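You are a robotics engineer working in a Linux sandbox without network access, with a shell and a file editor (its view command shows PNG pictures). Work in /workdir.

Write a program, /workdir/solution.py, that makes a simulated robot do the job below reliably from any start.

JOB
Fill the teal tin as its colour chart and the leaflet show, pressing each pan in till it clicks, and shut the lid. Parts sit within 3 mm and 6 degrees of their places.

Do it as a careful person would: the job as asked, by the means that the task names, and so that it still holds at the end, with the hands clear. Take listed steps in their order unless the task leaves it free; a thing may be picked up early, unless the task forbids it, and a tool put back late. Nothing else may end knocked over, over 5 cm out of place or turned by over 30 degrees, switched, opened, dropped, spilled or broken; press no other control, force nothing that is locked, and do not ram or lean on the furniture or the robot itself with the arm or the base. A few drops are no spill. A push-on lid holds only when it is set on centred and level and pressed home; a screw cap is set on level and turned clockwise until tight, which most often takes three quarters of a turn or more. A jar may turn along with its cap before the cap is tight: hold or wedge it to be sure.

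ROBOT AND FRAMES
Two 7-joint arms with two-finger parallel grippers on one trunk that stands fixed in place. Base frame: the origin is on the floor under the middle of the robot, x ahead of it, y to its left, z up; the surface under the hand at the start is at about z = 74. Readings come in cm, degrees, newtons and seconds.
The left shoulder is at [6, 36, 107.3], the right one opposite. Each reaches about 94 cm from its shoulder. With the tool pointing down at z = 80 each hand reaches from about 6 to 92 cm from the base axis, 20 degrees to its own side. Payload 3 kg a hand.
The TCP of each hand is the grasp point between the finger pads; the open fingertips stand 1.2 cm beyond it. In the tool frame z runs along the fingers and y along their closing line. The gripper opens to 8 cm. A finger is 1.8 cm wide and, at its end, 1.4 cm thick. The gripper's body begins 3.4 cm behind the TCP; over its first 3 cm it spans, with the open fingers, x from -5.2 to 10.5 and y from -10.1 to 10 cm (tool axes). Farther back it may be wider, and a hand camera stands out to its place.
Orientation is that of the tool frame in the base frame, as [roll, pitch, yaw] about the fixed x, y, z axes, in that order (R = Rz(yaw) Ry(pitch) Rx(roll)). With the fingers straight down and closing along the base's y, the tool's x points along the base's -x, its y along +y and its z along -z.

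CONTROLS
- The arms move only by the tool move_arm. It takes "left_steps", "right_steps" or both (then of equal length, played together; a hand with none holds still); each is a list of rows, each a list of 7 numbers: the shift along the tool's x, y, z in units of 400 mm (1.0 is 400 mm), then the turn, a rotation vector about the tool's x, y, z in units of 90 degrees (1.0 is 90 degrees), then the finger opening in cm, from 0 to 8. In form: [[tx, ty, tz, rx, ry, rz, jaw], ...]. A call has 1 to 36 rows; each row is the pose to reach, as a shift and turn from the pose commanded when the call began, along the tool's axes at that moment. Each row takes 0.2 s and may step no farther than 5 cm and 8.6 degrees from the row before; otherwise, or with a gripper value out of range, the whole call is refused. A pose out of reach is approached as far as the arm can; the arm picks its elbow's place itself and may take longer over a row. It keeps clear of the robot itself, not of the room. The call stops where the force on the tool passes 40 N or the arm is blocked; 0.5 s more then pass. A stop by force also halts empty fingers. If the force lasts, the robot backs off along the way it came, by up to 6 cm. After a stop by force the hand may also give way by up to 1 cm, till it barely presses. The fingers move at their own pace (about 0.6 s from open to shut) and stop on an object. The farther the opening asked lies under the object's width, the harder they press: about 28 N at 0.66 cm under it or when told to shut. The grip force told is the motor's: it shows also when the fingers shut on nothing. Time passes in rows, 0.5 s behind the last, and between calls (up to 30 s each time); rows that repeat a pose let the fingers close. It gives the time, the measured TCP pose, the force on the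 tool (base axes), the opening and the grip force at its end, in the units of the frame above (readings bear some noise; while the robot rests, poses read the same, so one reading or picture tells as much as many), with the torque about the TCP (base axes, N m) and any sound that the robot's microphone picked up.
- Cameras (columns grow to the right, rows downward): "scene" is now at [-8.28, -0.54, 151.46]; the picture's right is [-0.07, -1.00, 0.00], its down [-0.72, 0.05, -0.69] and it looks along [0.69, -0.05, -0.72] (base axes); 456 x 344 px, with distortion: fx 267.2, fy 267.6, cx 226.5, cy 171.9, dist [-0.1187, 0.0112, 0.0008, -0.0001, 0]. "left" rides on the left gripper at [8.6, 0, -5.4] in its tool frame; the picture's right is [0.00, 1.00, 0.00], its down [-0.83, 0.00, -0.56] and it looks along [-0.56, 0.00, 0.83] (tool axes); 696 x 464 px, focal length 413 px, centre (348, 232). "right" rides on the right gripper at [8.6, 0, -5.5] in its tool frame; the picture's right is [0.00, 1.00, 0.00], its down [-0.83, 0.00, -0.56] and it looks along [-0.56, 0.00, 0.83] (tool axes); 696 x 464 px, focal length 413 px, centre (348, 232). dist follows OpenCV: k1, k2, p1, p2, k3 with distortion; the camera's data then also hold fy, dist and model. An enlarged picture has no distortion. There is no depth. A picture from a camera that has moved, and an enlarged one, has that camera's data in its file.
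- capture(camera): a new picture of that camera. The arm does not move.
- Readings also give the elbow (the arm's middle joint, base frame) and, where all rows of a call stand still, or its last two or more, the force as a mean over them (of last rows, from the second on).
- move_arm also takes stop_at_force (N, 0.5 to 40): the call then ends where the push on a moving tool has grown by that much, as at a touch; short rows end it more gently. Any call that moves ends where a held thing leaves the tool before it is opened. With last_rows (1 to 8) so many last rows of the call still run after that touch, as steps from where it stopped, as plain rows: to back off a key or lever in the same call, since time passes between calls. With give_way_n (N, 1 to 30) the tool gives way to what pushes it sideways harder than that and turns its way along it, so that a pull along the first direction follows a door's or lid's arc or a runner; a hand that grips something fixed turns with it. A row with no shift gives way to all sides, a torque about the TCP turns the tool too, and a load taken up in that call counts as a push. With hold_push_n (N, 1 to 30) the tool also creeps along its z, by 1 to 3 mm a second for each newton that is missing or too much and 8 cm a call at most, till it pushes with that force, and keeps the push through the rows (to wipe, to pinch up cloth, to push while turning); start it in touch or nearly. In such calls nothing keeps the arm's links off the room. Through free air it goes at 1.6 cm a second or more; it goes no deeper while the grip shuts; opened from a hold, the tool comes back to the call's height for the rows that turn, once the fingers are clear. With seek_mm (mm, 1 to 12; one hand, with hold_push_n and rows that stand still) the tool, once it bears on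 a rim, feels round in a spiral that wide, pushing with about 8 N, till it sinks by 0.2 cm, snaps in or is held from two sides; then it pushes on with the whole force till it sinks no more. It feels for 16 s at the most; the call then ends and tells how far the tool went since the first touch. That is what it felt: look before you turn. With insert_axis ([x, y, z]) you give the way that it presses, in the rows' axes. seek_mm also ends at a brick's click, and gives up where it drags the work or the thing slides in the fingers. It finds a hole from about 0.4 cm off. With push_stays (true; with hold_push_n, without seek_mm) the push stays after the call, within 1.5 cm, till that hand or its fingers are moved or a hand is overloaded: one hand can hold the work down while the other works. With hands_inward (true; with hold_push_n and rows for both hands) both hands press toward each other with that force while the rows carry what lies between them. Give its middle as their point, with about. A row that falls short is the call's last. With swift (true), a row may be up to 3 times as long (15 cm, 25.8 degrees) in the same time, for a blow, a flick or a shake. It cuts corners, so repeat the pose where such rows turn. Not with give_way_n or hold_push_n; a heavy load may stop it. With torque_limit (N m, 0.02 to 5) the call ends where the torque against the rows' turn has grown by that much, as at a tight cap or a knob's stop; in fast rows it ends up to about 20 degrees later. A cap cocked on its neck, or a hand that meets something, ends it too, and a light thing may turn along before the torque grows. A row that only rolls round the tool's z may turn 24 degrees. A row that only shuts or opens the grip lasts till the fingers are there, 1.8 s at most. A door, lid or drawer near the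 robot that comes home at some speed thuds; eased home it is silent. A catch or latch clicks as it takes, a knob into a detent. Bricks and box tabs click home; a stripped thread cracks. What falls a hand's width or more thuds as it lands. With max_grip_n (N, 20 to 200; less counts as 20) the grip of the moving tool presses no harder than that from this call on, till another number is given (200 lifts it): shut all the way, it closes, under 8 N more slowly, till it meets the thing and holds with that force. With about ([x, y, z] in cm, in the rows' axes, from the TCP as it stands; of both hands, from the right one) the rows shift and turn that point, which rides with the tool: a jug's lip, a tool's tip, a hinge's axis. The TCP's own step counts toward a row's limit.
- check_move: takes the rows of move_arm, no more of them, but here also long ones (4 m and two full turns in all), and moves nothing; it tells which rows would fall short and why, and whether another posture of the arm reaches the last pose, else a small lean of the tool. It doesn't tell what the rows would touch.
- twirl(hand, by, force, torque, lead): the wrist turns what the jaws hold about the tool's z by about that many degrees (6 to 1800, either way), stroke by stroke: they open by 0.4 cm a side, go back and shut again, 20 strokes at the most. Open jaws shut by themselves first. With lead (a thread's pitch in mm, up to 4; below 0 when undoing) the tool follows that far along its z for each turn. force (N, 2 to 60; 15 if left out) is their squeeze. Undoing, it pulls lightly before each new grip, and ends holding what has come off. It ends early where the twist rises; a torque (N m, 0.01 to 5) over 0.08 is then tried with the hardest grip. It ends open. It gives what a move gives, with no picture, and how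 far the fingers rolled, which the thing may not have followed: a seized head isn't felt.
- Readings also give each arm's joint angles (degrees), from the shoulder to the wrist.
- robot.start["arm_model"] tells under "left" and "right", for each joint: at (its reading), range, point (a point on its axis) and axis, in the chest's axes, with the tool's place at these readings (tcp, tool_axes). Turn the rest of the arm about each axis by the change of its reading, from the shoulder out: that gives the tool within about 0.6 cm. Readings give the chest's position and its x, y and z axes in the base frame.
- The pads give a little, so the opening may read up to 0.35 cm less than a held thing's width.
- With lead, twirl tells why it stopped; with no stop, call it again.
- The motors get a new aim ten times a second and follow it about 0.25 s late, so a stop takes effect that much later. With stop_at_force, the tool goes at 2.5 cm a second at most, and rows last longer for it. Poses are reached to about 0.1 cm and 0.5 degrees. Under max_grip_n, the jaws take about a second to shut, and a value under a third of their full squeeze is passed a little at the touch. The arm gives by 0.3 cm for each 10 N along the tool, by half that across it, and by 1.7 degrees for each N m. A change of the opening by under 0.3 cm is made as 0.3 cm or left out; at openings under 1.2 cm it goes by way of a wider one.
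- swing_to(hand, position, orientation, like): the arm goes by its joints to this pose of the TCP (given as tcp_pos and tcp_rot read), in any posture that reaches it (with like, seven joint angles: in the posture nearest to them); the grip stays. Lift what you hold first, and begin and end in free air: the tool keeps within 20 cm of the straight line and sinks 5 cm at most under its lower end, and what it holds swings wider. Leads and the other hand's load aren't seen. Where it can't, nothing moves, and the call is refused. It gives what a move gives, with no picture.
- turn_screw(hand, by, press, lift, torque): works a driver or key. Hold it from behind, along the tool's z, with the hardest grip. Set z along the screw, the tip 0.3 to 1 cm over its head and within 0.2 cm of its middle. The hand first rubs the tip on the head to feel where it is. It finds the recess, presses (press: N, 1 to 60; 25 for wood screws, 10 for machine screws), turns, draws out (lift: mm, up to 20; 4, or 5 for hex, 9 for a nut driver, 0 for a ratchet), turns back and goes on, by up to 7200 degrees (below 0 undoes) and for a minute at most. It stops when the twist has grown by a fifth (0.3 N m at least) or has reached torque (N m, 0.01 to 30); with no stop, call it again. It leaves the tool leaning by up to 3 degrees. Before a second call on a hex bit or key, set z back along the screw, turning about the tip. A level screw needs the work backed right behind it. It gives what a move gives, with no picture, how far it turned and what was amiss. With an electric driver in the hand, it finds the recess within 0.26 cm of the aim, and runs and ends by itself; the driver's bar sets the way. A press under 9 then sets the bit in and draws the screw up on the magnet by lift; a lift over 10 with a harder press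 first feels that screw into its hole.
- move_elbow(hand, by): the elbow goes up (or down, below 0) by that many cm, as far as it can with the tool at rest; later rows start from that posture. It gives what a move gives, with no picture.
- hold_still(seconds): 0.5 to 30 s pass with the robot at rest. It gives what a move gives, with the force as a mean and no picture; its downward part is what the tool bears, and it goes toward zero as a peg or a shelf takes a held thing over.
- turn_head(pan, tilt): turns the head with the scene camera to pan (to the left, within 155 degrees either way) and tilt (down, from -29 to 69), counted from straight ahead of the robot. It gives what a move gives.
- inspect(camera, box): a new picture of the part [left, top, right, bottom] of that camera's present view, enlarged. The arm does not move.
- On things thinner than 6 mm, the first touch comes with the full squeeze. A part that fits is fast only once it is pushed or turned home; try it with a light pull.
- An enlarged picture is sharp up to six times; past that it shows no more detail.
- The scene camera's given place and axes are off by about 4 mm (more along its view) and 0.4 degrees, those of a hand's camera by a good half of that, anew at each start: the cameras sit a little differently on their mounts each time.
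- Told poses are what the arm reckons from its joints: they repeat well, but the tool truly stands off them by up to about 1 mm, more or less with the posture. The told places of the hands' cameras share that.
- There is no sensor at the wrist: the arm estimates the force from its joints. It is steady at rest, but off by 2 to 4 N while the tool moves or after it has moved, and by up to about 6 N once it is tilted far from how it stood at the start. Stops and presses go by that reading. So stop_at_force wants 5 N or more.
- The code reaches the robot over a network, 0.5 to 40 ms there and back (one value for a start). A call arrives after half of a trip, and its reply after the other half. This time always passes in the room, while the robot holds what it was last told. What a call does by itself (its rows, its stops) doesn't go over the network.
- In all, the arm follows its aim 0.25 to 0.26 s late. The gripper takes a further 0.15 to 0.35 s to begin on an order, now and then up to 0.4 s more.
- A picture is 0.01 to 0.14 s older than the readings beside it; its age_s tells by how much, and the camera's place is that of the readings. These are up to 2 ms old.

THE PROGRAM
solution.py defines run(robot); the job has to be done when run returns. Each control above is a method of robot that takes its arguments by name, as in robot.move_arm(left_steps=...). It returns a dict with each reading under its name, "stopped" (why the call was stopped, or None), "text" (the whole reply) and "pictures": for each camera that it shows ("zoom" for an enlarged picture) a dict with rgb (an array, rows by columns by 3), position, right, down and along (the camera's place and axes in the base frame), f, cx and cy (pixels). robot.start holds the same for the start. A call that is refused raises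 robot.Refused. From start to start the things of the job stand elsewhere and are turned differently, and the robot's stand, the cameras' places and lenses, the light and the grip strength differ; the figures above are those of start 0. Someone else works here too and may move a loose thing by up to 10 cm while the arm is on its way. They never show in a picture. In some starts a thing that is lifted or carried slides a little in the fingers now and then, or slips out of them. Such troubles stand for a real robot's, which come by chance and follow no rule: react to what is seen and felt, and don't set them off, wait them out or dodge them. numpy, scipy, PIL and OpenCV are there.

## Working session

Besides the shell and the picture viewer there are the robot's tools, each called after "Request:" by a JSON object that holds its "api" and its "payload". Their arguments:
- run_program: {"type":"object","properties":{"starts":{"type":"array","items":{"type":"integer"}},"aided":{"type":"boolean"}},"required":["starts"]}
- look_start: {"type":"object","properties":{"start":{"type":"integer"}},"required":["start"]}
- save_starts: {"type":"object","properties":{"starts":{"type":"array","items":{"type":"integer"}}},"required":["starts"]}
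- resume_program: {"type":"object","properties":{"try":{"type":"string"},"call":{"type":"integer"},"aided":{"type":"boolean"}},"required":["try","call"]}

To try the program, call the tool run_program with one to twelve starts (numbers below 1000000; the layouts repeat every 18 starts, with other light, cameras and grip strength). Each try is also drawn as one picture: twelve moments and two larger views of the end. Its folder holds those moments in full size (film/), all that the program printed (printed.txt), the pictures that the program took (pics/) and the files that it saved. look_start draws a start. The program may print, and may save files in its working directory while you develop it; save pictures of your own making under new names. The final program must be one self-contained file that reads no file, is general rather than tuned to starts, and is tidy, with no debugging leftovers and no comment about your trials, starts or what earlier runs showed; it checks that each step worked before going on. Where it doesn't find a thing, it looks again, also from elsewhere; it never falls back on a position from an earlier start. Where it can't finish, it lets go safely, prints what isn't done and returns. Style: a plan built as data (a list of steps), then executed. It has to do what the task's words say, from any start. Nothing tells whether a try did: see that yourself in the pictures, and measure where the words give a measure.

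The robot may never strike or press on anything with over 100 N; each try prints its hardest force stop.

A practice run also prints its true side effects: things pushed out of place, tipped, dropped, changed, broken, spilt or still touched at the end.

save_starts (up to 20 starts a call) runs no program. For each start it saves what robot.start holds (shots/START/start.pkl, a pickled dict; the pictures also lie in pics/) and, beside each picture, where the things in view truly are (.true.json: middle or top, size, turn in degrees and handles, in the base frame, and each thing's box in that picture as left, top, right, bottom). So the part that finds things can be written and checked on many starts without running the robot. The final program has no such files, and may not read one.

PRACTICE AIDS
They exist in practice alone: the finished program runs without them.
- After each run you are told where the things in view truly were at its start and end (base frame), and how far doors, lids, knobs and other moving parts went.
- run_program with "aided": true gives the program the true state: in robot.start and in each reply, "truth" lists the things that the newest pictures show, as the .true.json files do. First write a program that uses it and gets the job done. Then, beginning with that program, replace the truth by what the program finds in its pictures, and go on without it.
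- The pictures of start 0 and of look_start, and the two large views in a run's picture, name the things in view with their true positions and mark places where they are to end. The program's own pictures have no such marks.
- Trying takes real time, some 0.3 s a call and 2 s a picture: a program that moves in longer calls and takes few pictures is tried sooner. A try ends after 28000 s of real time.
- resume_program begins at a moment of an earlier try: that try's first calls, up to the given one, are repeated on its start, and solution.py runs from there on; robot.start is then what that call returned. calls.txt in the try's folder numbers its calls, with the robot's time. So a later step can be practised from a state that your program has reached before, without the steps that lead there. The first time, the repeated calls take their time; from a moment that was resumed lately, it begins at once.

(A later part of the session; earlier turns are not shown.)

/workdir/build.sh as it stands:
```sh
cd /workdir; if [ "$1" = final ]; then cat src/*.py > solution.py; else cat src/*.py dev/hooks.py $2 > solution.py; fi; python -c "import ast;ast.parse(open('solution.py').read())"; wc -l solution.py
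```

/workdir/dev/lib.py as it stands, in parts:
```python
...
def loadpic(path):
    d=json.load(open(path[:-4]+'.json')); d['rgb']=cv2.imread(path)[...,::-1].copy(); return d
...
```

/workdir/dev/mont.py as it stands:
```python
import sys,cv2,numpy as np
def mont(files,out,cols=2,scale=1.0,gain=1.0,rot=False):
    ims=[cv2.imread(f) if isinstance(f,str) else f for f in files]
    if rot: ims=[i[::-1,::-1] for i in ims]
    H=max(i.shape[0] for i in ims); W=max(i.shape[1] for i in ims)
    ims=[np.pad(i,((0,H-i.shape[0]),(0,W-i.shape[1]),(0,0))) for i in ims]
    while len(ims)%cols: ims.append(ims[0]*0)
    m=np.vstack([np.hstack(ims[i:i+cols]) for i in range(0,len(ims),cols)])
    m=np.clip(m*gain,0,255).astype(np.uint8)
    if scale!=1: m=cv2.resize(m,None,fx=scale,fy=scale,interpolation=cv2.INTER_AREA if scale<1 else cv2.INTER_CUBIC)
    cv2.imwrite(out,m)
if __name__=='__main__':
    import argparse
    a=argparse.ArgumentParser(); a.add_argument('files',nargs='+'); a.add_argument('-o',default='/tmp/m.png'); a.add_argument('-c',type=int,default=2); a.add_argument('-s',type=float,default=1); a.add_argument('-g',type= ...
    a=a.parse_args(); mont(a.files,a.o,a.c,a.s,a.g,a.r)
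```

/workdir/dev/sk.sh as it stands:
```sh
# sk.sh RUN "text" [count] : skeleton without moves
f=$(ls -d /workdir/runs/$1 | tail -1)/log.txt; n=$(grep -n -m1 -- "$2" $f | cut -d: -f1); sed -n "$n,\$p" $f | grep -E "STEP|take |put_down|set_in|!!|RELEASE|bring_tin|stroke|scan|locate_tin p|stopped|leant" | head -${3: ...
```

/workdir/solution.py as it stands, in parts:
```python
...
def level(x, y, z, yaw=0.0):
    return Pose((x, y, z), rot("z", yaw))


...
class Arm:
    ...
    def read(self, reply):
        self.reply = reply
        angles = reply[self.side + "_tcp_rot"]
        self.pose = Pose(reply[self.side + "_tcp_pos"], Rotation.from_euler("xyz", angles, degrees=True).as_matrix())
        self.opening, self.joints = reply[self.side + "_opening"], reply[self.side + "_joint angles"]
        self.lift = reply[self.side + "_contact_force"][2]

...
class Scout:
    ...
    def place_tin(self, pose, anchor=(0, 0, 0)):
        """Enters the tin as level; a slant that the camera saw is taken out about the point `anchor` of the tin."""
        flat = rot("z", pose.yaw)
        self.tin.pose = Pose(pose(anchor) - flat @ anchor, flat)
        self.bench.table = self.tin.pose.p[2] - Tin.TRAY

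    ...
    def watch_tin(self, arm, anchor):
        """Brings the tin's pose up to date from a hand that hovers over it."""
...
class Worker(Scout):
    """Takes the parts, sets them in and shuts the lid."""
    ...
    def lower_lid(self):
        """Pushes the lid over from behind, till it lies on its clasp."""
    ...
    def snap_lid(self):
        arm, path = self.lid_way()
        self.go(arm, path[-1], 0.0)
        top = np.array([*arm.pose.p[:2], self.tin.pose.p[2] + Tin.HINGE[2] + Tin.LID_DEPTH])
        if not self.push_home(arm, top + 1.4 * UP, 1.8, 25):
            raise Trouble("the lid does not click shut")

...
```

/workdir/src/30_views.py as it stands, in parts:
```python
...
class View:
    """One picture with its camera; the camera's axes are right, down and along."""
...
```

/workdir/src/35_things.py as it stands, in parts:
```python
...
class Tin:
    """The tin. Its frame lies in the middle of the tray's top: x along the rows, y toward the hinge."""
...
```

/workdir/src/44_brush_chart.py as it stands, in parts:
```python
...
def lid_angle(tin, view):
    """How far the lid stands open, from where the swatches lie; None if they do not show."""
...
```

View /workdir/runs/027_start80/film.png

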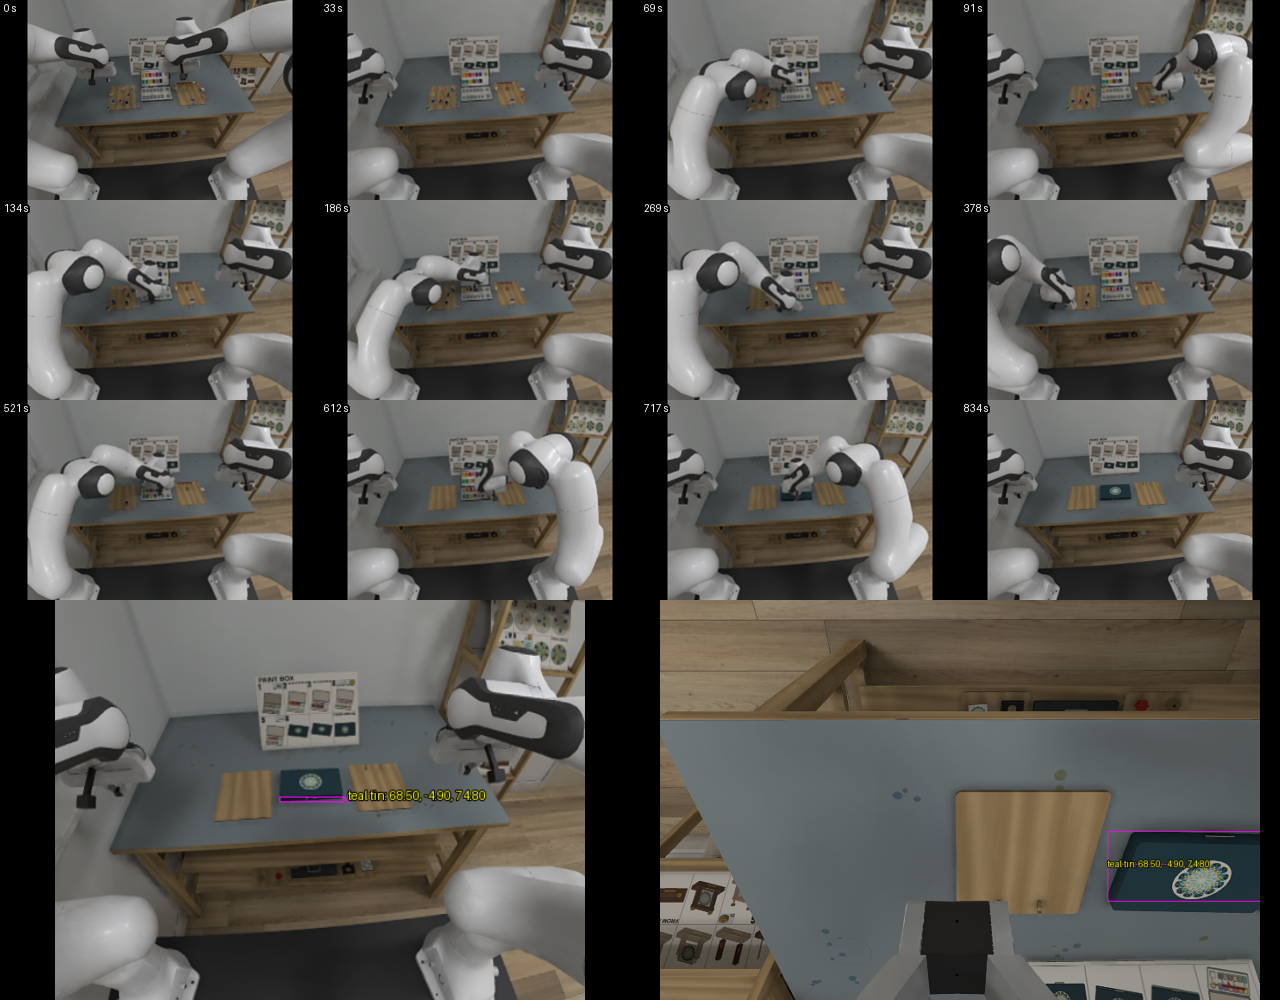

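```bash
cd /workdir; tail -n 130 runs/027_start80/calls.txt | cut -c1-200 | head -70; cat runs/027_start80/printed.txt | head -20
```

```text
529 642.5 s move_arm
530 644.0 s move_arm
531 644.0 s inspect
532 647.1 s move_arm
533 648.6 s move_arm
534 648.6 s inspect
535 648.7 s inspect
536 649.8 s move_arm
537 651.1 s move_arm
538 651.1 s inspect
539 652.3 s move_arm
540 653.4 s move_arm
541 654.5 s move_arm
542 655.6 s move_arm
543 656.7 s move_arm
544 658.2 s move_arm
545 659.7 s move_arm
546 659.7 s inspect
547 659.8 s inspect
548 664.0 s move_arm
549 664.9 s move_arm
550 664.9 s inspect
551 665.3 s inspect
552 668.7 s move_arm
553 669.8 s move_arm
554 672.1 s move_arm
555 676.6 s move_arm
556 680.3 s move_arm
557 681.8 s move_arm
558 682.7 s move_arm
559 685.8 s move_arm
560 686.9 s move_arm
561 688.0 s move_arm
562 689.1 s move_arm
563 690.2 s move_arm
564 692.5 s move_arm
565 694.0 s move_arm
566 695.5 s move_arm
567 696.4 s move_arm
568 699.5 s move_arm
569 700.6 s move_arm
570 701.8 s move_arm
571 702.9 s move_arm
572 704.0 s move_arm
573 705.0 s move_arm
574 707.4 s move_arm
575 708.9 s move_arm
576 710.4 s move_arm
577 711.3 s move_arm
578 714.4 s move_arm
579 715.5 s move_arm
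580 716.6 s move_arm
581 717.7 s move_arm
582 718.8 s move_arm
583 719.9 s move_arm
584 721.0 s move_arm
585 723.3 s move_arm
586 724.8 s move_arm
587 726.3 s move_arm
588 727.2 s move_arm
589 730.3 s move_arm
590 731.4 s move_arm
591 732.5 s move_arm
592 733.6 s move_arm
593 734.7 s move_arm
594 735.8 s move_arm
595 738.1 s move_arm
596 739.6 s move_arm
597 741.1 s move_arm
598 742.1 s move_arm
set in the back row, pan 6: the pan is not where it was
press the lid shut: the lid does not click shut
press the lid shut: the lid does not click shut
press the lid shut: the lid does not click shut
press the lid shut: the lid does not click shut
press the lid shut: the lid does not click shut
press the lid shut: the lid does not click shut
press the lid shut: the lid does not click shut
press the lid shut: the lid does not click shut
press the lid shut: the lid does not click shut
press the lid shut: the lid does not click shut
Not done: press the lid shut
```

```bash
cd /workdir; sh dev/sk.sh '026_start2' 'STEP lower the lid' 14 260; grep -h "heard" runs/02[3-6]*/log.txt | sed 's/.*heard/heard/' | sed 's/[0-9.]\+/N/g' | sort | uniq -c | sort -rn | head -20; for f in runs/02[3-6]*/log.txt; do awk '/STEP lower the lid/{p=1} p&&/heard/{print FILENAME, $2, $5, $0}' $f | sed 's/ *[0-9]* c[0-9]* *\. . .*F/ F/; s/ o .*heard/ heard/' | cut -c1-170; done | head -50
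```

```text
c790 #### STEP lower the lid
c795 #### STEP press the lid shut
c799 #### STEP clear the hands
    198 heard: snap
     11 heard: thud
      9 heard: click
      1 heard: snap stopped in row N (right hand): the force on the tool changed by as much as was asked; the commanded pose now lies on the row's line, as far along as t
runs/023_start0/log.txt c866 13 F [-1. -3.  9.] heard: click
runs/024_start30/log.txt c835 13 F [-4. -1. 10.] heard: click
runs/024_start57/log.txt c849 13 F [-0.  1.  7.] heard: click
runs/025_start4/log.txt c737 13 F [-4. -1.  8.] heard: click
runs/025_start72/log.txt c796 13 F [-5. -3. 10.] heard: click
runs/025_start73/log.txt c831 13 F [-1. -2.  8.] heard: click
runs/026_start2/log.txt c798 13 F [-1. -1.  9.] heard: click
runs/026_start74/log.txt c751 13 F [-2.  0.  6.] heard: click
runs/026_start75/log.txt c643 13 F [-2. -2.  8.] heard: click
```

```bash
cd /workdir; sh build.sh dev; sed -n 1,3p runs/027_start80/calls.txt; tail -n 135 runs/027_start85/calls.txt | head -32 | tr '\n' ';'; cat dev/sk.sh dev/lg.sh; sh dev/lg.sh '026_start2' 'STEP lower the lid' 18 0 200
```

```text
2419 solution.py
1 1.1 s move_arm
2 1.1 s inspect
3 1.2 s inspect
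569 740.0 s inspect;570 741.0 s move_arm;571 743.0 s move_arm;572 744.5 s move_arm;573 746.1 s move_arm;574 746.1 s inspect;575 749.9 s move_arm;576 751.5 s move_arm;577 751.5 s inspect;578 751.6 s inspect;579 752.8 s move_arm;580 753.9 s move_arm;581 754.0 s inspect;582 755.2 s move_arm;583 756.3 s move_arm;584 757.5 s move_arm;585 758.6 s move_arm;586 759.7 s move_arm;587 761.1 s move_arm;588 762.6 s move_arm;589 762.6 s inspect;590 762.8 s inspect;591 767.0 s move_arm;592 767.1 s inspect;593 767.5 s inspect;594 771.3 s move_arm;595 772.5 s move_arm;596 774.8 s move_arm;597 779.3 s move_arm;598 783.1 s move_arm;599 784.4 s move_arm;600 785.3 s move_arm;# sk.sh RUN "text" [count] : skeleton without moves
f=$(ls -d /workdir/runs/$1 | tail -1)/log.txt; n=$(grep -n -m1 -- "$2" $f | cut -d: -f1); sed -n "$n,\$p" $f | grep -E "STEP|take |put_down|set_in|!!|RELEASE|bring_tin|stroke|scan|locate_tin p|stopped|leant" | head -${3:-40} | sed -E 's/^ *[0-9]+ //; s/  +/ /g; s/\[ /[/g; s/; the commanded.*//; s/Fit\(\(/(/; s/ t [0-9.]+ j \[[^]]*\] e \[[^]]*\]//' | cut -c1-${4:-150}
# lg.sh RUN "step text" [count] [skip] [width]
f=$(ls -d /workdir/runs/$1 | tail -1)/log.txt; n=$(grep -n -m1 -- "$2" $f | cut -d: -f1); n=$((n+${4:-0})); sed -n "$n,+${3:-40}p" $f | grep -v "= True" | sed -E 's/^ *[0-9]+ //; s/  +/ /g; s/\[ /[/g; s/; the commanded.*//; s/Fit\(\(/(/; s/ t [0-9.]+ j \[[^]]*\] e \[[^]]*\]//' | cut -c1-${5:-175}
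c790 #### STEP lower the lid
c790 lower_lid
c791 . r 16 [66.91 -35.85 89.44] [179.9 0.1 -101.3] F [2. -1. 2.] o 0.0
c792 . r 3 [66.91 -35.84 89.47] [179.9 0.1 -101.3] F [2. -1. 2.] o 0.0
c793 . r 6 [67.05 -35.78 85.45] [179.9 0.1 -101.3] F [1. -0. 4.] o 0.0
c794 . r 20 [69.92 -21.27 88.12] [179.9 -0.4 -101.3] F [0. -1. 2.] o 0.0
c795 . r 16 [71.54 -13.24 79.06] [179.9 -0.4 -101.3] F [1. -0. 3.] o 0.0
c795 #### STEP press the lid shut
c795 snap_lid
c796 . r 4 [71.51 -13.23 79.12] [179.9 0.1 -101.3] F [1. -1. 2.] o 0.0
c796 push_home right [71.51 -13.23 77.85] 1.8 25
c797 . r 2 [71.51 -13.23 79.33] [179.9 0.1 -101.3] F [1. -2. 2.] o 0.0
c798 . r 13 [71.53 -13.17 77.62] [-180. 0.1 -101.3] F [-1. -1. 9.] o 0.0 heard: click
c799 . r 8 [71.48 -13.23 81.34] [179.9 0.1 -101.3] F [2. -1. 0.] o 0.0
c799 #### STEP clear the hands
c800 . r 16 [58.81 -17.64 107.28] [179.9 0.3 -160.7] F [-0. -0. 2.] o 0.0
c801 . r swing_to [38. -40.01 107.3 ] [180. 0.1 180. ] F [0. 1. 1.] o 0.0
```

Request:
{"api": "resume_program", "payload": {"try": "027_start80", "call": 551}}

```text
start 80: the program crashed; ended at 665 s after 0 calls; force stops 0; side effects: none; picture: runs/028_start80/film.png
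truly, at the start (base frame, cm): teal tin middle [67.3, -5.5, 74.8], turned -90.0 degrees; white eraser middle [67.8, -40.9, 75.3], turned 13.0 degrees; travel brush middle [75.6, -30.5, 76.2], turned -90.0 degrees; large green pan middle [55.3, 28.1, 75.4], turned 47.0 degrees; large red pan middle [60.8, 20.3, 75.4], turned -100.0 degrees; large grey pan middle [56.3, 8.6, 75.2], turned 25.0 degrees; large blue pan middle [61.0, 25.5, 75.4], turned -60.0 degrees; large yellow pan middle [68.2, 27.3, 75.4], turned -144.0 degrees; large brown pan middle [66.6, 14.8, 75.4], turned 81.0 degrees; large pink pan middle [73.5, 19.2, 75.4], turned -119.0 degrees; large black pan middle [59.0, 15.7, 75.4], turned 102.0 degrees; large teal pan middle [72.0, 12.4, 75.4], turned 113.0 degrees; large purple pan middle [57.4, -30.6, 75.4], turned 167.0 degrees; large beige pan middle [70.8, -20.1, 75.3], turned -112.0 degrees; large orange pan middle [60.6, -39.3, 75.4], turned 98.0 degrees; round gold pan middle [69.5, -29.5, 75.4], turned -7.0 degrees
truly, at the end (base frame, cm): teal tin middle [67.9, -5.6, 74.8], turned -90.0 degrees; white eraser middle [64.4, -14.1, 75.1], turned -90.0 degrees; travel brush middle [67.9, -5.5, 75.5], turned -90.0 degrees; large green pan middle [64.4, 0.9, 75.1], turned 90.0 degrees; large red pan middle [71.4, -1.8, 75.1], turned -90.0 degrees; large grey pan middle [64.4, -7.2, 75.1], turned 89.0 degrees; large blue pan middle [71.4, -9.9, 75.1], turned -89.0 degrees; large yellow pan middle [71.4, 3.6, 75.1], turned -90.0 degrees; large brown pan middle [64.4, -4.5, 75.1], turned 90.0 degrees; large pink pan middle [71.4, -4.5, 75.1], turned -90.0 degrees; large black pan middle [64.4, -9.9, 75.1], turned 90.0 degrees; large teal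 pan middle [64.4, 3.6, 75.1], turned 90.0 degrees; large purple pan middle [71.4, -7.2, 75.1], turned 90.0 degrees; large beige pan middle [64.4, -1.8, 75.1], turned 91.0 degrees; large orange pan middle [71.4, 0.9, 75.1], turned 90.0 degrees; round gold pan middle [71.4, -14.1, 75.1], turned -118.0 degrees
Traceback (most recent call last):
  File "solution.py", line 2416, in run
    try: _run(_Robot(robot))
         ~~~~^^^^^^^^^^^^^^^
  File "solution.py", line 2316, in run
    worker = Worker(robot)
  File "solution.py", line 2405, in _wi2
    def _wi2(self,robot): _wi(self,robot); _G.worker=self
                          ~~~^^^^^^^^^^^^
  File "solution.py", line 1678, in __init__
    self.arms = [Arm(robot, side) for side in ("left", "right")]
                 ~~~^^^^^^^^^^^^^
  File "solution.py", line 1039, in __init__
    self.frame = View(robot.start["pictures"][side])
                      ~~~~~~~~~~~~~~~~~~~~~~~^^^^^^
KeyError: 'left'

Traceback (most recent call last):
  File "solution.py", line 2418, in run
    _states['end']=_state(_G.worker)
                   ~~~~~~^^^^^^^^^^^
  File "solution.py", line 2409, in _state
    pk=lambda p:p and (p.p,p.R); b=w.bench
                                   ^^^^^^^
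AttributeError: 'NoneType' object has no attribute 'bench'
```

```bash
cd /workdir; ls dev; python - <<'E'
import pickle
s=pickle.load(open('shots/8/start.pkl','rb')); print(s.keys()); print({k:(v if k!='rgb' else v.shape) for k,v in s['pictures']['left'].items()})
E
cat runs/028_start80/log.txt | head; ls runs/028_start80
```

```text
base.py
benches.pkl
bias.py
drops.py
ed.py
exp1.py
exp2.py
exp3.py
exp4.py
exp5.py
flipsim.py
he.pkl
hooks.py
lg.sh
lib.py
misaim.py
miss.sh
mkbench.py
mont.py
plansim.py
pr.sh
rel.py
routesim.py
show.py
sk.sh
sweeps.py
dict_keys(['stopped', 'text', 'clock', 'left_tcp_pos', 'left_tcp_rot', 'left_contact_force', 'left_torque', 'left_opening', 'left_grip_force', 'left_joint angles', 'left_elbow', 'right_tcp_pos', 'right_tcp_rot', 'right_contact_force', 'right_torque', 'right_opening', 'right_grip_force', 'right_joint angles', 'right_elbow', 'chest position', 'chest axes', 'head pan, tilt', 'pictures', 'arm_model'])
{'position': array([ 43.1 ,  20.25, 105.75]), 'right': array([1.e-04, 1.e+00, 4.e-04]), 'down': array([ 8.266e-01, -3.000e-04,  5.628e-01]), 'along': array([ 5.628e-01,  3.000e-04, -8.266e-01]), 'f': 413.1, 'cx': 348.0, 'cy': 232.0, 'age_s': 0.024, 'rgb': (464, 696, 3)}
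   0 c0    Traceback (most recent call last):
  File "solution.py", line 2416, in run
    try: _run(_Robot(robot))
         ~~~~^^^^^^^^^^^^^^^
  File "solution.py", line 2316, in run
    worker = Worker(robot)
  File "solution.py", line 2405, in _wi2
    def _wi2(self,robot): _wi(self,robot); _G.worker=self
                          ~~~^^^^^^^^^^^^
  File "solution.py", line 1678, in __init__
calls.txt
film
film.png
log.txt
pics
printed.txt
solution.py
```

```bash
cd /workdir; cat > dev/mkresume.py <<'E'
# mkresume.py LAYOUT bodyfile : builds solution.py that runs body(w, robot) from a resumed moment
import sys,pickle,os,numpy as np
L=int(sys.argv[1]); s=pickle.load(open(f'/workdir/shots/{L}/start.pkl','rb'))
def plain(x):
    if isinstance(x,dict): return {k:plain(v) for k,v in x.items() if k not in('rgb','text')}
    return x.tolist() if isinstance(x,np.ndarray) else x
open('/workdir/dev/_resume.py','w').write('_START=%r\n'%plain(s)+open(sys.argv[2]).read()+'''
def _run(robot):
    for p in _START['pictures'].values(): p['rgb']=np.zeros((464,696,3),np.uint8)
    now=robot.start; robot.start=_START; w=Worker(robot)
    for a in w.arms: a.read(now); a.jaw=0.0 if a.opening<0.2 else a.opening
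    body(w,robot)
''')
os.system('sh /workdir/build.sh dev dev/_resume.py')
E
cat > dev/b_lid.py <<'E'
def body(w,robot):
    for x in w.tin.wells: x.filled=True
    w.place_tin(level(67.9,-5.6,74.8,-90)); a=w.arms[1]
    w.watch_tin(a,np.zeros(3)); w.tin.angle=ANGLE
    w.lower_lid()
    robot.turn_head(pan=-5,tilt=46)
    w.snap_lid()
ANGLE=125
E
ls runs/027_start80/pics | tail -6; python - <<'E'
import sys; sys.path.insert(0,'/workdir/dev')
from lib import *
fs=sorted(glob.glob('/workdir/runs/027_start80/pics/*_zoom.png'),key=lambda f:int(f.split('/')[-1].split('_')[0]))
print(fs[:12])
cv2.imwrite('/tmp/c9_a.png',np.vstack([np.hstack([cv2.resize(cv2.imread(f),(696,464)) for f in fs[-2:]]),np.hstack([cv2.resize(cv2.imread(f),(696,464)) for f in fs[8:10]])]))
E
```

```text
596_zoom.json
596_zoom.png
599_zoom.json
599_zoom.png
600_zoom.json
600_zoom.png
['/workdir/runs/027_start80/pics/002_zoom.png', '/workdir/runs/027_start80/pics/003_zoom.png', '/workdir/runs/027_start80/pics/005_zoom.png', '/workdir/runs/027_start80/pics/006_zoom.png', '/workdir/runs/027_start80/pics/013_zoom.png', '/workdir/runs/027_start80/pics/014_zoom.png', '/workdir/runs/027_start80/pics/015_zoom.png', '/workdir/runs/027_start80/pics/017_zoom.png', '/workdir/runs/027_start80/pics/018_zoom.png', '/workdir/runs/027_start80/pics/021_zoom.png', '/workdir/runs/027_start80/pics/023_zoom.png', '/workdir/runs/027_start80/pics/024_zoom.png']
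```

View /tmp/c9_a.png

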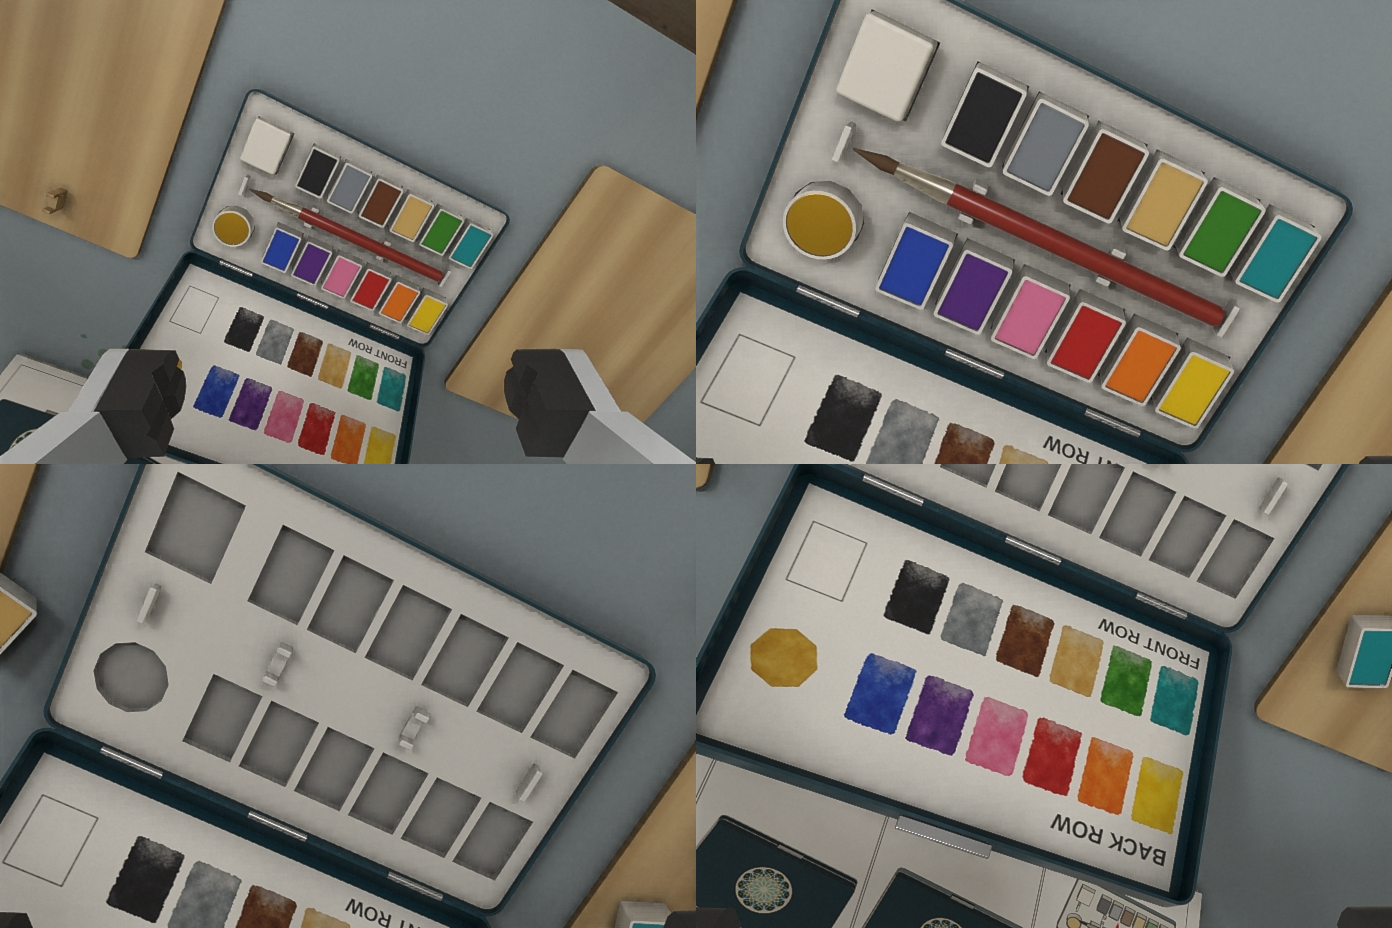

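```bash
cd /workdir; python - <<'E'
import sys; sys.path.insert(0,'/workdir/dev')
from lib import *
t=Tin(); t.pose=level(67.3,-5.5,74.8,-90)
print(lid_angle(t,View(loadpic('runs/027_start80/pics/021_zoom.png'))))
for d in sorted(glob.glob('runs/02[3-6]*/dbg.pkl')):
    s=pickle.load(open(d,'rb'))['states']
    print(d.split('/')[1], s.get('find the parts',{}).get('angle'),end='; ')
E
python dev/mkresume.py 8 dev/b_lid.py
```

```text
127
023_start0 125; 023_start4 125; 023_start57 125; 024_start30 124; 024_start4 127; 024_start57 125; 024_start8 125; 025_start4 126; 025_start72 124; 025_start73 124; 025_start74 125; 025_start75 125; 025_start8 125; 026_start2 125; 026_start74 125; 026_start75 125; 2434 solution.py
```

Request:
{"api": "resume_program", "payload": {"try": "027_start80", "call": 551}}

```text
start 80: the program ran to its end; ended at 689 s after 11 calls; force stops 0; side effects: none; picture: runs/029_start80/film.png
truly, at the start (base frame, cm): teal tin middle [67.3, -5.5, 74.8], turned -90.0 degrees; white eraser middle [67.8, -40.9, 75.3], turned 13.0 degrees; travel brush middle [75.6, -30.5, 76.2], turned -90.0 degrees; large green pan middle [55.3, 28.1, 75.4], turned 47.0 degrees; large red pan middle [60.8, 20.3, 75.4], turned -100.0 degrees; large grey pan middle [56.3, 8.6, 75.2], turned 25.0 degrees; large blue pan middle [61.0, 25.5, 75.4], turned -60.0 degrees; large yellow pan middle [68.2, 27.3, 75.4], turned -144.0 degrees; large brown pan middle [66.6, 14.8, 75.4], turned 81.0 degrees; large pink pan middle [73.5, 19.2, 75.4], turned -119.0 degrees; large black pan middle [59.0, 15.7, 75.4], turned 102.0 degrees; large teal pan middle [72.0, 12.4, 75.4], turned 113.0 degrees; large purple pan middle [57.4, -30.6, 75.4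], turned 167.0 degrees; large beige pan middle [70.8, -20.1, 75.3], turned -112.0 degrees; large orange pan middle [60.6, -39.3, 75.4], turned 98.0 degrees; round gold pan middle [69.5, -29.5, 75.4], turned -7.0 degrees
truly, at the end (base frame, cm): teal tin middle [67.7, -5.5, 74.8], turned -91.0 degrees; white eraser middle [64.1, -14.0, 75.1], turned -91.0 degrees; travel brush middle [67.7, -5.5, 75.5], turned -91.0 degrees; large green pan middle [64.3, 1.0, 75.1], turned 89.0 degrees; large red pan middle [71.3, -1.8, 75.1], turned -91.0 degrees; large grey pan middle [64.2, -7.1, 75.1], turned 89.0 degrees; large blue pan middle [71.2, -9.9, 75.1], turned -90.0 degrees; large yellow pan middle [71.3, 3.6, 75.1], turned -91.0 degrees; large brown pan middle [64.2, -4.4, 75.1], turned 89.0 degrees; large pink pan middle [71.2, -4.5, 75.1], turned -91.0 degrees; large black pan middle [64.2, -9.8, 75.1], turned 89.0 degrees; large teal pan middle [64.3, 3.7, 75.1], turned 89.0 degrees; large purple pan middle [71.2, -7.2, 75.1], turned 89.0 degrees; large beige pan middle [64.3, -1.7, 75.1], turned 90.0 degrees; large orange pan middle [71.3, 0.9, 75.1], turned 89.0 degrees; round gold pan middle [71.1, -14.1, 75.1], turned -119.0 degrees
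calls 11 real 11 s
```

```bash
cd /workdir; cut -c1-260 runs/029_start80/log.txt | sed -E 's/ j \[[^]]*\] e \[[^]]*\]//; s/  +/ /g'; cat runs/029_start80/calls.txt | tail -12
```

```text
 1 c1 watch_tin p1 Fit(([67.82 -5.72 74.94] y-89.9 t0.1) s0.96 n1104) d [-0.08 -0.12 0.14] 0.2
 1 c1 lower_lid
 2 c2 . r 13 [ 86.64 -13.69 89.61] [175.7 14.5 179.5] F [-1. 0. 0.] o 0.0 t 668.8
 2 c3 . r 3 [ 86.64 -13.68 89.6 ] [175.7 14.5 179.5] F [-0. 0. 0.] o 0.0 t 670.0
 3 c4 . r 6 [ 86.62 -13.7 85.58] [175.7 14.5 179.5] F [ 2. 1. -0.] o 0.0 t 672.2
 5 c5 . r 20 [ 71.91 -13.7 88.38] [ 178.8 5.4 -180. ] F [-2. 0. 1.] o 0.0 t 676.8
 7 c6 . r 16 [ 63.54 -13.76 79.36] [-179.7 0. -179.9] F [ 1. -0. 0.] o 0.0 t 680.5
 8 c7 snap_lid
 8 c8 . r 5 [63.73 -5.75 79.27] [-179.9 0. -180. ] F [-1. 0. 1.] o 0.0 t 683.0
 8 c8 push_home right [63.73 -5.75 77.99] 1.8 25
 8 c9 . r 2 [63.72 -5.76 79.49] [-179.9 0. -180. ] F [0. 1. 0.] o 0.0 t 683.9
 10 c10 . r 13 [63.68 -5.74 77.63] [-179.9 0. -180. ] F [-3. 0. 6.] o 0.0 t 687.0 heard: click
 11 c11 . r 8 [63.67 -5.75 81.46] [-179.9 0. -180. ] F [ 0. -0. -0.] o 0.0 t 689.1
 11 c11 = True
551 665.3 s inspect
552 665.3 s inspect
553 668.8 s move_arm
554 670.0 s move_arm
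555 672.2 s move_arm
556 676.8 s move_arm
557 680.5 s move_arm
558 681.5 s turn_head
559 683.0 s move_arm
560 683.9 s move_arm
561 687.0 s move_arm
562 689.1 s move_arm
```

```bash
cd /workdir; cat > dev/echo.py <<'E'
def run(robot):
    print("\n".join(l for l in robot.start["text"].splitlines() if not l.startswith(("left_","chest","head","left j","right j"))))
    robot.inspect(camera="right",box=[0,0,696,464])
    robot.inspect(camera="scene",box=[170,120,290,210])
E
cp dev/echo.py solution.py
```

```text
(no output)
```

Request:
{"api": "resume_program", "payload": {"try": "027_start80", "call": 556}}

```text
start 80: the program ran to its end; ended at 680 s after 2 calls; force stops 0; side effects: none; picture: runs/030_start80/film.png
truly, at the start (base frame, cm): teal tin middle [67.3, -5.5, 74.8], turned -90.0 degrees; white eraser middle [67.8, -40.9, 75.3], turned 13.0 degrees; travel brush middle [75.6, -30.5, 76.2], turned -90.0 degrees; large green pan middle [55.3, 28.1, 75.4], turned 47.0 degrees; large red pan middle [60.8, 20.3, 75.4], turned -100.0 degrees; large grey pan middle [56.3, 8.6, 75.2], turned 25.0 degrees; large blue pan middle [61.0, 25.5, 75.4], turned -60.0 degrees; large yellow pan middle [68.2, 27.3, 75.4], turned -144.0 degrees; large brown pan middle [66.6, 14.8, 75.4], turned 81.0 degrees; large pink pan middle [73.5, 19.2, 75.4], turned -119.0 degrees; large black pan middle [59.0, 15.7, 75.4], turned 102.0 degrees; large teal pan middle [72.0, 12.4, 75.4], turned 113.0 degrees; large purple pan middle [57.4, -30.6, 75.4], turned 167.0 degrees; large beige pan middle [70.8, -20.1, 75.3], turned -112.0 degrees; large orange pan middle [60.6, -39.3, 75.4], turned 98.0 degrees; round gold pan middle [69.5, -29.5, 75.4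], turned -7.0 degrees
truly, at the end (base frame, cm): teal tin middle [67.4, -5.5, 74.8], turned -91.0 degrees; white eraser middle [63.7, -13.9, 75.1], turned -91.0 degrees; travel brush middle [67.4, -5.4, 75.5], turned -92.0 degrees; large green pan middle [64.1, 1.1, 75.1], turned 88.0 degrees; large red pan middle [71.0, -1.8, 75.1], turned -91.0 degrees; large grey pan middle [63.9, -7.0, 75.1], turned 88.0 degrees; large yellow pan middle [71.2, 3.6, 75.1], turned -91.0 degrees; large brown pan middle [64.0, -4.3, 75.1], turned 89.0 degrees; large pink pan middle [71.0, -4.5, 75.1], turned -92.0 degrees; large black pan middle [63.8, -9.7, 75.1], turned 88.0 degrees; large teal pan middle [64.2, 3.8, 75.1], turned 89.0 degrees; large beige pan middle [64.0, -1.6, 75.1], turned 89.0 degrees; large orange pan middle [71.1, 0.9, 75.1], turned 88.0 degrees; teal tin lid middle [67.6, -5.5, 77.0], turned to 7.7 degrees (shut 0.0, open 125.0); pan and brush board middle [66.3, -30.5, 75.1], turned -90.0 degrees; pan board middle [66.3, 19.5, 74.3], turned -90.0 degrees
truly, parts that move: teal tin lid turns from 0 (shut) to 125 (open) degrees: 7.7 at the start, 7.7 to 7.7 on the way, 7.7 at the end
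clock: 680.3
right_tcp_pos: [63.71, -13.61, 79.19]
right_tcp_rot: [179.7, 0.2, -179.7]
right_contact_force: [0.5, -0.4, 0.2]
right_torque: [0.02, 0.1, 0.08]
right_opening: 0.0
right_grip_force: 16.4
right_joint angles: [21.4, 36.5, -0.2, 111.1, 0.5, 32.1, 20.5]
right_elbow: [29.69, -26.71, 127.8]
```

Request:
{"api": "resume_program", "payload": {"try": "027_start80", "call": 559}}

```text
start 80: the program ran to its end; ended at 686 s after 2 calls; force stops 0; side effects: studio tin lid is still touched; picture: runs/031_start80/film.png
truly, at the start (base frame, cm): teal tin middle [67.3, -5.5, 74.8], turned -90.0 degrees; white eraser middle [67.8, -40.9, 75.3], turned 13.0 degrees; travel brush middle [75.6, -30.5, 76.2], turned -90.0 degrees; large green pan middle [55.3, 28.1, 75.4], turned 47.0 degrees; large red pan middle [60.8, 20.3, 75.4], turned -100.0 degrees; large grey pan middle [56.3, 8.6, 75.2], turned 25.0 degrees; large blue pan middle [61.0, 25.5, 75.4], turned -60.0 degrees; large yellow pan middle [68.2, 27.3, 75.4], turned -144.0 degrees; large brown pan middle [66.6, 14.8, 75.4], turned 81.0 degrees; large pink pan middle [73.5, 19.2, 75.4], turned -119.0 degrees; large black pan middle [59.0, 15.7, 75.4], turned 102.0 degrees; large teal pan middle [72.0, 12.4, 75.4], turned 113.0 degrees; large purple pan middle [57.4, -30.6, 75.4], turned 167.0 degrees; large beige pan middle [70.8, -20.1, 75.3], turned -112.0 degrees; large orange pan middle [60.6, -39.3, 75.4], turned 98.0 degrees; round gold pan middle [69.5, -29.5, 75.4], turned -7.0 degrees
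truly, at the end (base frame, cm): teal tin middle [67.5, -5.5, 74.8], turned -92.0 degrees; travel brush middle [67.5, -5.4, 75.5], turned -92.0 degrees; large green pan middle [64.1, 1.1, 75.1], turned 88.0 degrees; large red pan middle [71.1, -1.7, 75.1], turned -92.0 degrees; large yellow pan middle [71.2, 3.7, 75.1], turned -91.0 degrees; large pink pan middle [71.0, -4.4, 75.1], turned -92.0 degrees; large teal pan middle [64.2, 3.8, 75.1], turned 89.0 degrees; large beige pan middle [64.1, -1.6, 75.1], turned 89.0 degrees; large orange pan middle [71.1, 1.0, 75.1], turned 88.0 degrees; teal tin lid middle [67.4, -5.5, 76.1], turned to -0.0 degrees (shut 0.0, open 125.0); pan and brush board middle [66.3, -30.5, 75.1], turned -90.0 degrees; pan board middle [66.3, 19.5, 74.3], turned -90.0 degrees; paint box leaflet middle [101.6, -6.5, 87.3], turned -89.0 degrees
truly, parts that move: teal tin lid turns from 0 (shut) to 125 (open) degrees: -0 at the start, -0 to -0 on the way, -0 at the end
clock: 685.8
right_tcp_pos: [63.8, -5.55, 77.61]
right_tcp_rot: [-179.8, -0.2, 179.8]
right_contact_force: [-4.3, -4.2, 10.5]
right_mean force: [-4.33, -4.26, 10.45]
right_torque: [0.17, 0.17, 0.12]
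right_opening: 0.0
right_grip_force: 16.5
right_joint angles: [27.7, 43.0, 0.1, 101.4, -0.2, 35.8, 28.1]
right_elbow: [30.41, -23.19, 124.81]
```

```bash
cd /workdir; cat > dev/echo.py <<'E'
def run(robot):
    print("\n".join(l for l in robot.start["text"].splitlines() if not l.startswith(("left_","chest","head ","left j","right j","right_j","right_el","right_g","right_o"))))
    print([k for k in robot.start if not k.startswith(("left","right"))])
    robot.inspect(camera="right",box=[0,0,696,464])
E
cp dev/echo.py solution.py; grep -n "def heard" -A3 src/50_arm.py
```

```text
204:    def heard(self, *sounds):
205-        lines = [line for line in self.reply["text"].splitlines() if line.startswith("heard")]
206-        return any(sound in line for line in lines for sound in sounds)
207-
```

Request:
{"api": "resume_program", "payload": {"try": "027_start80", "call": 559}}

```text
start 80: the program ran to its end; ended at 686 s after 1 calls; force stops 0; side effects: studio tin lid is still touched; picture: runs/032_start80/film.png
truly, at the start (base frame, cm): teal tin middle [67.3, -5.5, 74.8], turned -90.0 degrees; white eraser middle [67.8, -40.9, 75.3], turned 13.0 degrees; travel brush middle [75.6, -30.5, 76.2], turned -90.0 degrees; large green pan middle [55.3, 28.1, 75.4], turned 47.0 degrees; large red pan middle [60.8, 20.3, 75.4], turned -100.0 degrees; large grey pan middle [56.3, 8.6, 75.2], turned 25.0 degrees; large blue pan middle [61.0, 25.5, 75.4], turned -60.0 degrees; large yellow pan middle [68.2, 27.3, 75.4], turned -144.0 degrees; large brown pan middle [66.6, 14.8, 75.4], turned 81.0 degrees; large pink pan middle [73.5, 19.2, 75.4], turned -119.0 degrees; large black pan middle [59.0, 15.7, 75.4], turned 102.0 degrees; large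 teal pan middle [72.0, 12.4, 75.4], turned 113.0 degrees; large purple pan middle [57.4, -30.6, 75.4], turned 167.0 degrees; large beige pan middle [70.8, -20.1, 75.3], turned -112.0 degrees; large orange pan middle [60.6, -39.3, 75.4], turned 98.0 degrees; round gold pan middle [69.5, -29.5, 75.4], turned -7.0 degrees
truly, at the end (base frame, cm): teal tin middle [67.5, -5.5, 74.8], turned -92.0 degrees; travel brush middle [67.5, -5.4, 75.5], turned -92.0 degrees; large green pan middle [64.1, 1.1, 75.1], turned 88.0 degrees; large red pan middle [71.1, -1.7, 75.1], turned -92.0 degrees; large yellow pan middle [71.2, 3.7, 75.1], turned -91.0 degrees; large pink pan middle [71.0, -4.4, 75.1], turned -92.0 degrees; large teal pan middle [64.2, 3.8, 75.1], turned 89.0 degrees; large beige pan middle [64.1, -1.6, 75.1], turned 89.0 degrees; large orange pan middle [71.1, 1.0, 75.1], turned 88.0 degrees; teal tin lid middle [67.4, -5.5, 76.1], turned to -0.0 degrees (shut 0.0, open 125.0); pan and brush board middle [66.3, -30.5, 75.1], turned -90.0 degrees; pan board middle [66.3, 19.5, 74.3], turned -90.0 degrees; paint box leaflet middle [101.6, -6.5, 87.3], turned -89.0 degrees
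truly, parts that move: teal tin lid turns from 0 (shut) to 125 (open) degrees: -0 at the start, -0 to -0 on the way, -0 at the end
clock: 685.8
right_tcp_pos: [63.8, -5.55, 77.61]
right_tcp_rot: [-179.8, -0.2, 179.8]
right_contact_force: [-4.3, -4.2, 10.5]
right_mean force: [-4.33, -4.26, 10.45]
right_torque: [0.17, 0.17, 0.12]
['stopped', 'text', 'clock', 'chest position', 'chest axes', 'head pan, tilt', 'pictures', 'arm_model']
```

Request:
{"api": "resume_program", "payload": {"try": "027_start80", "call": 558}}

```text
start 80: the program ran to its end; ended at 683 s after 1 calls; force stops 0; side effects: none; picture: runs/033_start80/film.png
truly, at the start (base frame, cm): teal tin middle [67.3, -5.5, 74.8], turned -90.0 degrees; white eraser middle [67.8, -40.9, 75.3], turned 13.0 degrees; travel brush middle [75.6, -30.5, 76.2], turned -90.0 degrees; large green pan middle [55.3, 28.1, 75.4], turned 47.0 degrees; large red pan middle [60.8, 20.3, 75.4], turned -100.0 degrees; large grey pan middle [56.3, 8.6, 75.2], turned 25.0 degrees; large blue pan middle [61.0, 25.5, 75.4], turned -60.0 degrees; large yellow pan middle [68.2, 27.3, 75.4], turned -144.0 degrees; large brown pan middle [66.6, 14.8, 75.4], turned 81.0 degrees; large pink pan middle [73.5, 19.2, 75.4], turned -119.0 degrees; large black pan middle [59.0, 15.7, 75.4], turned 102.0 degrees; large teal pan middle [72.0, 12.4, 75.4], turned 113.0 degrees; large purple pan middle [57.4, -30.6, 75.4], turned 167.0 degrees; large beige pan middle [70.8, -20.1, 75.3], turned -112.0 degrees; large orange pan middle [60.6, -39.3, 75.4], turned 98.0 degrees; round gold pan middle [69.5, -29.5, 75.4], turned -7.0 degrees
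truly, at the end (base frame, cm): teal tin middle [67.4, -5.5, 74.8], turned -92.0 degrees; travel brush middle [67.5, -5.4, 75.5], turned -92.0 degrees; large green pan middle [64.1, 1.1, 75.1], turned 88.0 degrees; large red pan middle [71.0, -1.7, 75.1], turned -92.0 degrees; large yellow pan middle [71.2, 3.7, 75.1], turned -91.0 degrees; large pink pan middle [71.0, -4.4, 75.1], turned -92.0 degrees; large teal pan middle [64.2, 3.8, 75.1], turned 89.0 degrees; large beige pan middle [64.0, -1.6, 75.1], turned 89.0 degrees; large orange pan middle [71.1, 1.0, 75.1], turned 88.0 degrees; teal tin lid middle [67.4, -5.5, 76.1], turned to 0.0 degrees (shut 0.0, open 125.0); pan and brush board middle [66.3, -30.5, 75.1], turned -90.0 degrees; pan board middle [66.3, 19.5, 74.3], turned -90.0 degrees; paint box leaflet middle [101.6, -6.5, 87.3], turned -89.0 degrees
truly, parts that move: teal tin lid turns from 0 (shut) to 125 (open) degrees: 0 at the start, 0 to 0 on the way, 0 at the end
clock: 682.7
right_tcp_pos: [63.74, -5.57, 79.32]
right_tcp_rot: [-179.8, -0.3, 179.8]
right_contact_force: [-0.2, -0.3, -0.6]
right_torque: [0.12, 0.06, 0.08]
['stopped', 'text', 'clock', 'chest position', 'chest axes', 'head pan, tilt', 'pictures', 'arm_model']
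```

Request:
{"api": "resume_program", "payload": {"try": "027_start80", "call": 557}}

```text
start 80: the program ran to its end; ended at 682 s after 1 calls; force stops 0; side effects: none; picture: runs/034_start80/film.png
truly, at the start (base frame, cm): teal tin middle [67.3, -5.5, 74.8], turned -90.0 degrees; white eraser middle [67.8, -40.9, 75.3], turned 13.0 degrees; travel brush middle [75.6, -30.5, 76.2], turned -90.0 degrees; large green pan middle [55.3, 28.1, 75.4], turned 47.0 degrees; large red pan middle [60.8, 20.3, 75.4], turned -100.0 degrees; large grey pan middle [56.3, 8.6, 75.2], turned 25.0 degrees; large blue pan middle [61.0, 25.5, 75.4], turned -60.0 degrees; large yellow pan middle [68.2, 27.3, 75.4], turned -144.0 degrees; large brown pan middle [66.6, 14.8, 75.4], turned 81.0 degrees; large pink pan middle [73.5, 19.2, 75.4], turned -119.0 degrees; large black pan middle [59.0, 15.7, 75.4], turned 102.0 degrees; large teal pan middle [72.0, 12.4, 75.4], turned 113.0 degrees; large purple pan middle [57.4, -30.6, 75.4], turned 167.0 degrees; large beige pan middle [70.8, -20.1, 75.3], turned -112.0 degrees; large orange pan middle [60.6, -39.3, 75.4], turned 98.0 degrees; round gold pan middle [69.5, -29.5, 75.4], turned -7.0 degrees
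truly, at the end (base frame, cm): teal tin middle [67.4, -5.5, 74.8], turned -92.0 degrees; travel brush middle [67.5, -5.4, 75.5], turned -92.0 degrees; large green pan middle [64.1, 1.1, 75.1], turned 88.0 degrees; large red pan middle [71.0, -1.7, 75.1], turned -92.0 degrees; large yellow pan middle [71.2, 3.7, 75.1], turned -91.0 degrees; large pink pan middle [71.0, -4.4, 75.1], turned -92.0 degrees; large teal pan middle [64.2, 3.8, 75.1], turned 89.0 degrees; large beige pan middle [64.0, -1.6, 75.1], turned 89.0 degrees; large orange pan middle [71.1, 1.0, 75.1], turned 88.0 degrees; teal tin lid middle [67.4, -5.5, 76.1], turned to 0.0 degrees (shut 0.0, open 125.0); pan and brush board middle [66.3, -30.5, 75.1], turned -90.0 degrees; pan board middle [66.3, 19.5, 74.3], turned -90.0 degrees; paint box leaflet middle [101.6, -6.5, 87.3], turned -89.0 degrees
truly, parts that move: teal tin lid turns from 0 (shut) to 125 (open) degrees: 0 at the start, 0 to 0 on the way, 0 at the end
clock: 681.8
right_tcp_pos: [63.74, -5.57, 79.11]
right_tcp_rot: [-179.8, -0.3, 179.8]
right_contact_force: [-0.1, -1.1, -0.9]
right_torque: [0.12, 0.17, 0.12]
heard: click
['stopped', 'text', 'clock', 'chest position', 'chest axes', 'head pan, tilt', 'heard', 'pictures', 'arm_model']
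```

Request:
{"api": "resume_program", "payload": {"try": "027_start85", "call": 599}}

```text
start 85: the program ran to its end; ended at 784 s after 1 calls; force stops 0; side effects: none; picture: runs/035_start85/film.png
truly, at the start (base frame, cm): teal tin middle [75.0, -2.0, 74.8], turned -92.0 degrees; white eraser middle [69.4, -33.6, 75.4], turned 14.0 degrees; travel brush middle [80.6, -25.5, 76.2], turned -90.0 degrees; large green pan middle [61.9, 32.1, 75.4], turned -123.0 degrees; large red pan middle [75.6, 14.5, 75.4], turned -179.0 degrees; large grey pan middle [60.9, 18.7, 75.4], turned -166.0 degrees; large blue pan middle [71.4, 30.8, 75.4], turned -84.0 degrees; large yellow pan middle [75.5, 25.7, 75.4], turned -19.0 degrees; large brown pan middle [67.4, 14.6, 75.4], turned -115.0 degrees; large pink pan middle [80.2, 31.8, 75.4], turned 0.0 degrees; large black pan middle [80.4, 22.2, 75.4], turned -46.0 degrees; large teal pan middle [61.3, 13.2, 75.1], turned -75.0 degrees; large purple pan middle [68.6, -24.5, 75.4], turned -144.0 degrees; large beige pan middle [76.5, -25.2, 75.4], turned -132.0 degrees; large orange pan middle [64.1, -33.6, 75.4], turned -93.0 degrees; round gold pan middle [63.1, -27.6, 75.4], turned -74.0 degrees
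truly, at the end (base frame, cm): teal tin middle [71.3, -2.1, 74.8], turned -99.0 degrees; travel brush middle [71.3, -2.0, 75.5], turned -99.0 degrees; large green pan middle [68.8, 4.9, 75.1], turned -98.0 degrees; large red pan middle [75.3, 1.1, 75.1], turned -99.0 degrees; large grey pan middle [67.6, -3.1, 75.1], turned -99.0 degrees; large blue pan middle [74.0, -6.9, 75.1], turned -99.0 degrees; large yellow pan middle [76.2, 6.5, 75.1], turned 81.0 degrees; large brown pan middle [68.0, -0.4, 75.1], turned -99.0 degrees; large pink pan middle [74.9, -1.5, 75.1], turned 81.0 degrees; large black pan middle [67.1, -5.8, 75.1], turned 81.0 degrees; large teal pan middle [69.3, 7.6, 75.1], turned -100.0 degrees; teal tin lid middle [71.2, -2.1, 76.1], turned to 0.0 degrees (shut 0.0, open 125.0); pan and brush board middle [71.3, -25.5, 75.1], turned -90.0 degrees; pan board middle [71.3, 24.2, 74.3], turned -91.0 degrees; paint box leaflet middle [108.0, -9.7, 87.3], turned -75.0 degrees
truly, parts that move: teal tin lid turns from 0 (shut) to 125 (open) degrees: 0 at the start, 0 to 0 on the way, 0 at the end
clock: 784.4
right_tcp_pos: [67.03, -1.44, 79.04]
right_tcp_rot: [-179.8, -0.1, 170.8]
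right_contact_force: [-0.6, -0.1, -0.7]
right_torque: [0.09, 0.04, 0.15]
heard: click
['stopped', 'text', 'clock', 'chest position', 'chest axes', 'head pan, tilt', 'heard', 'pictures', 'arm_model']
```

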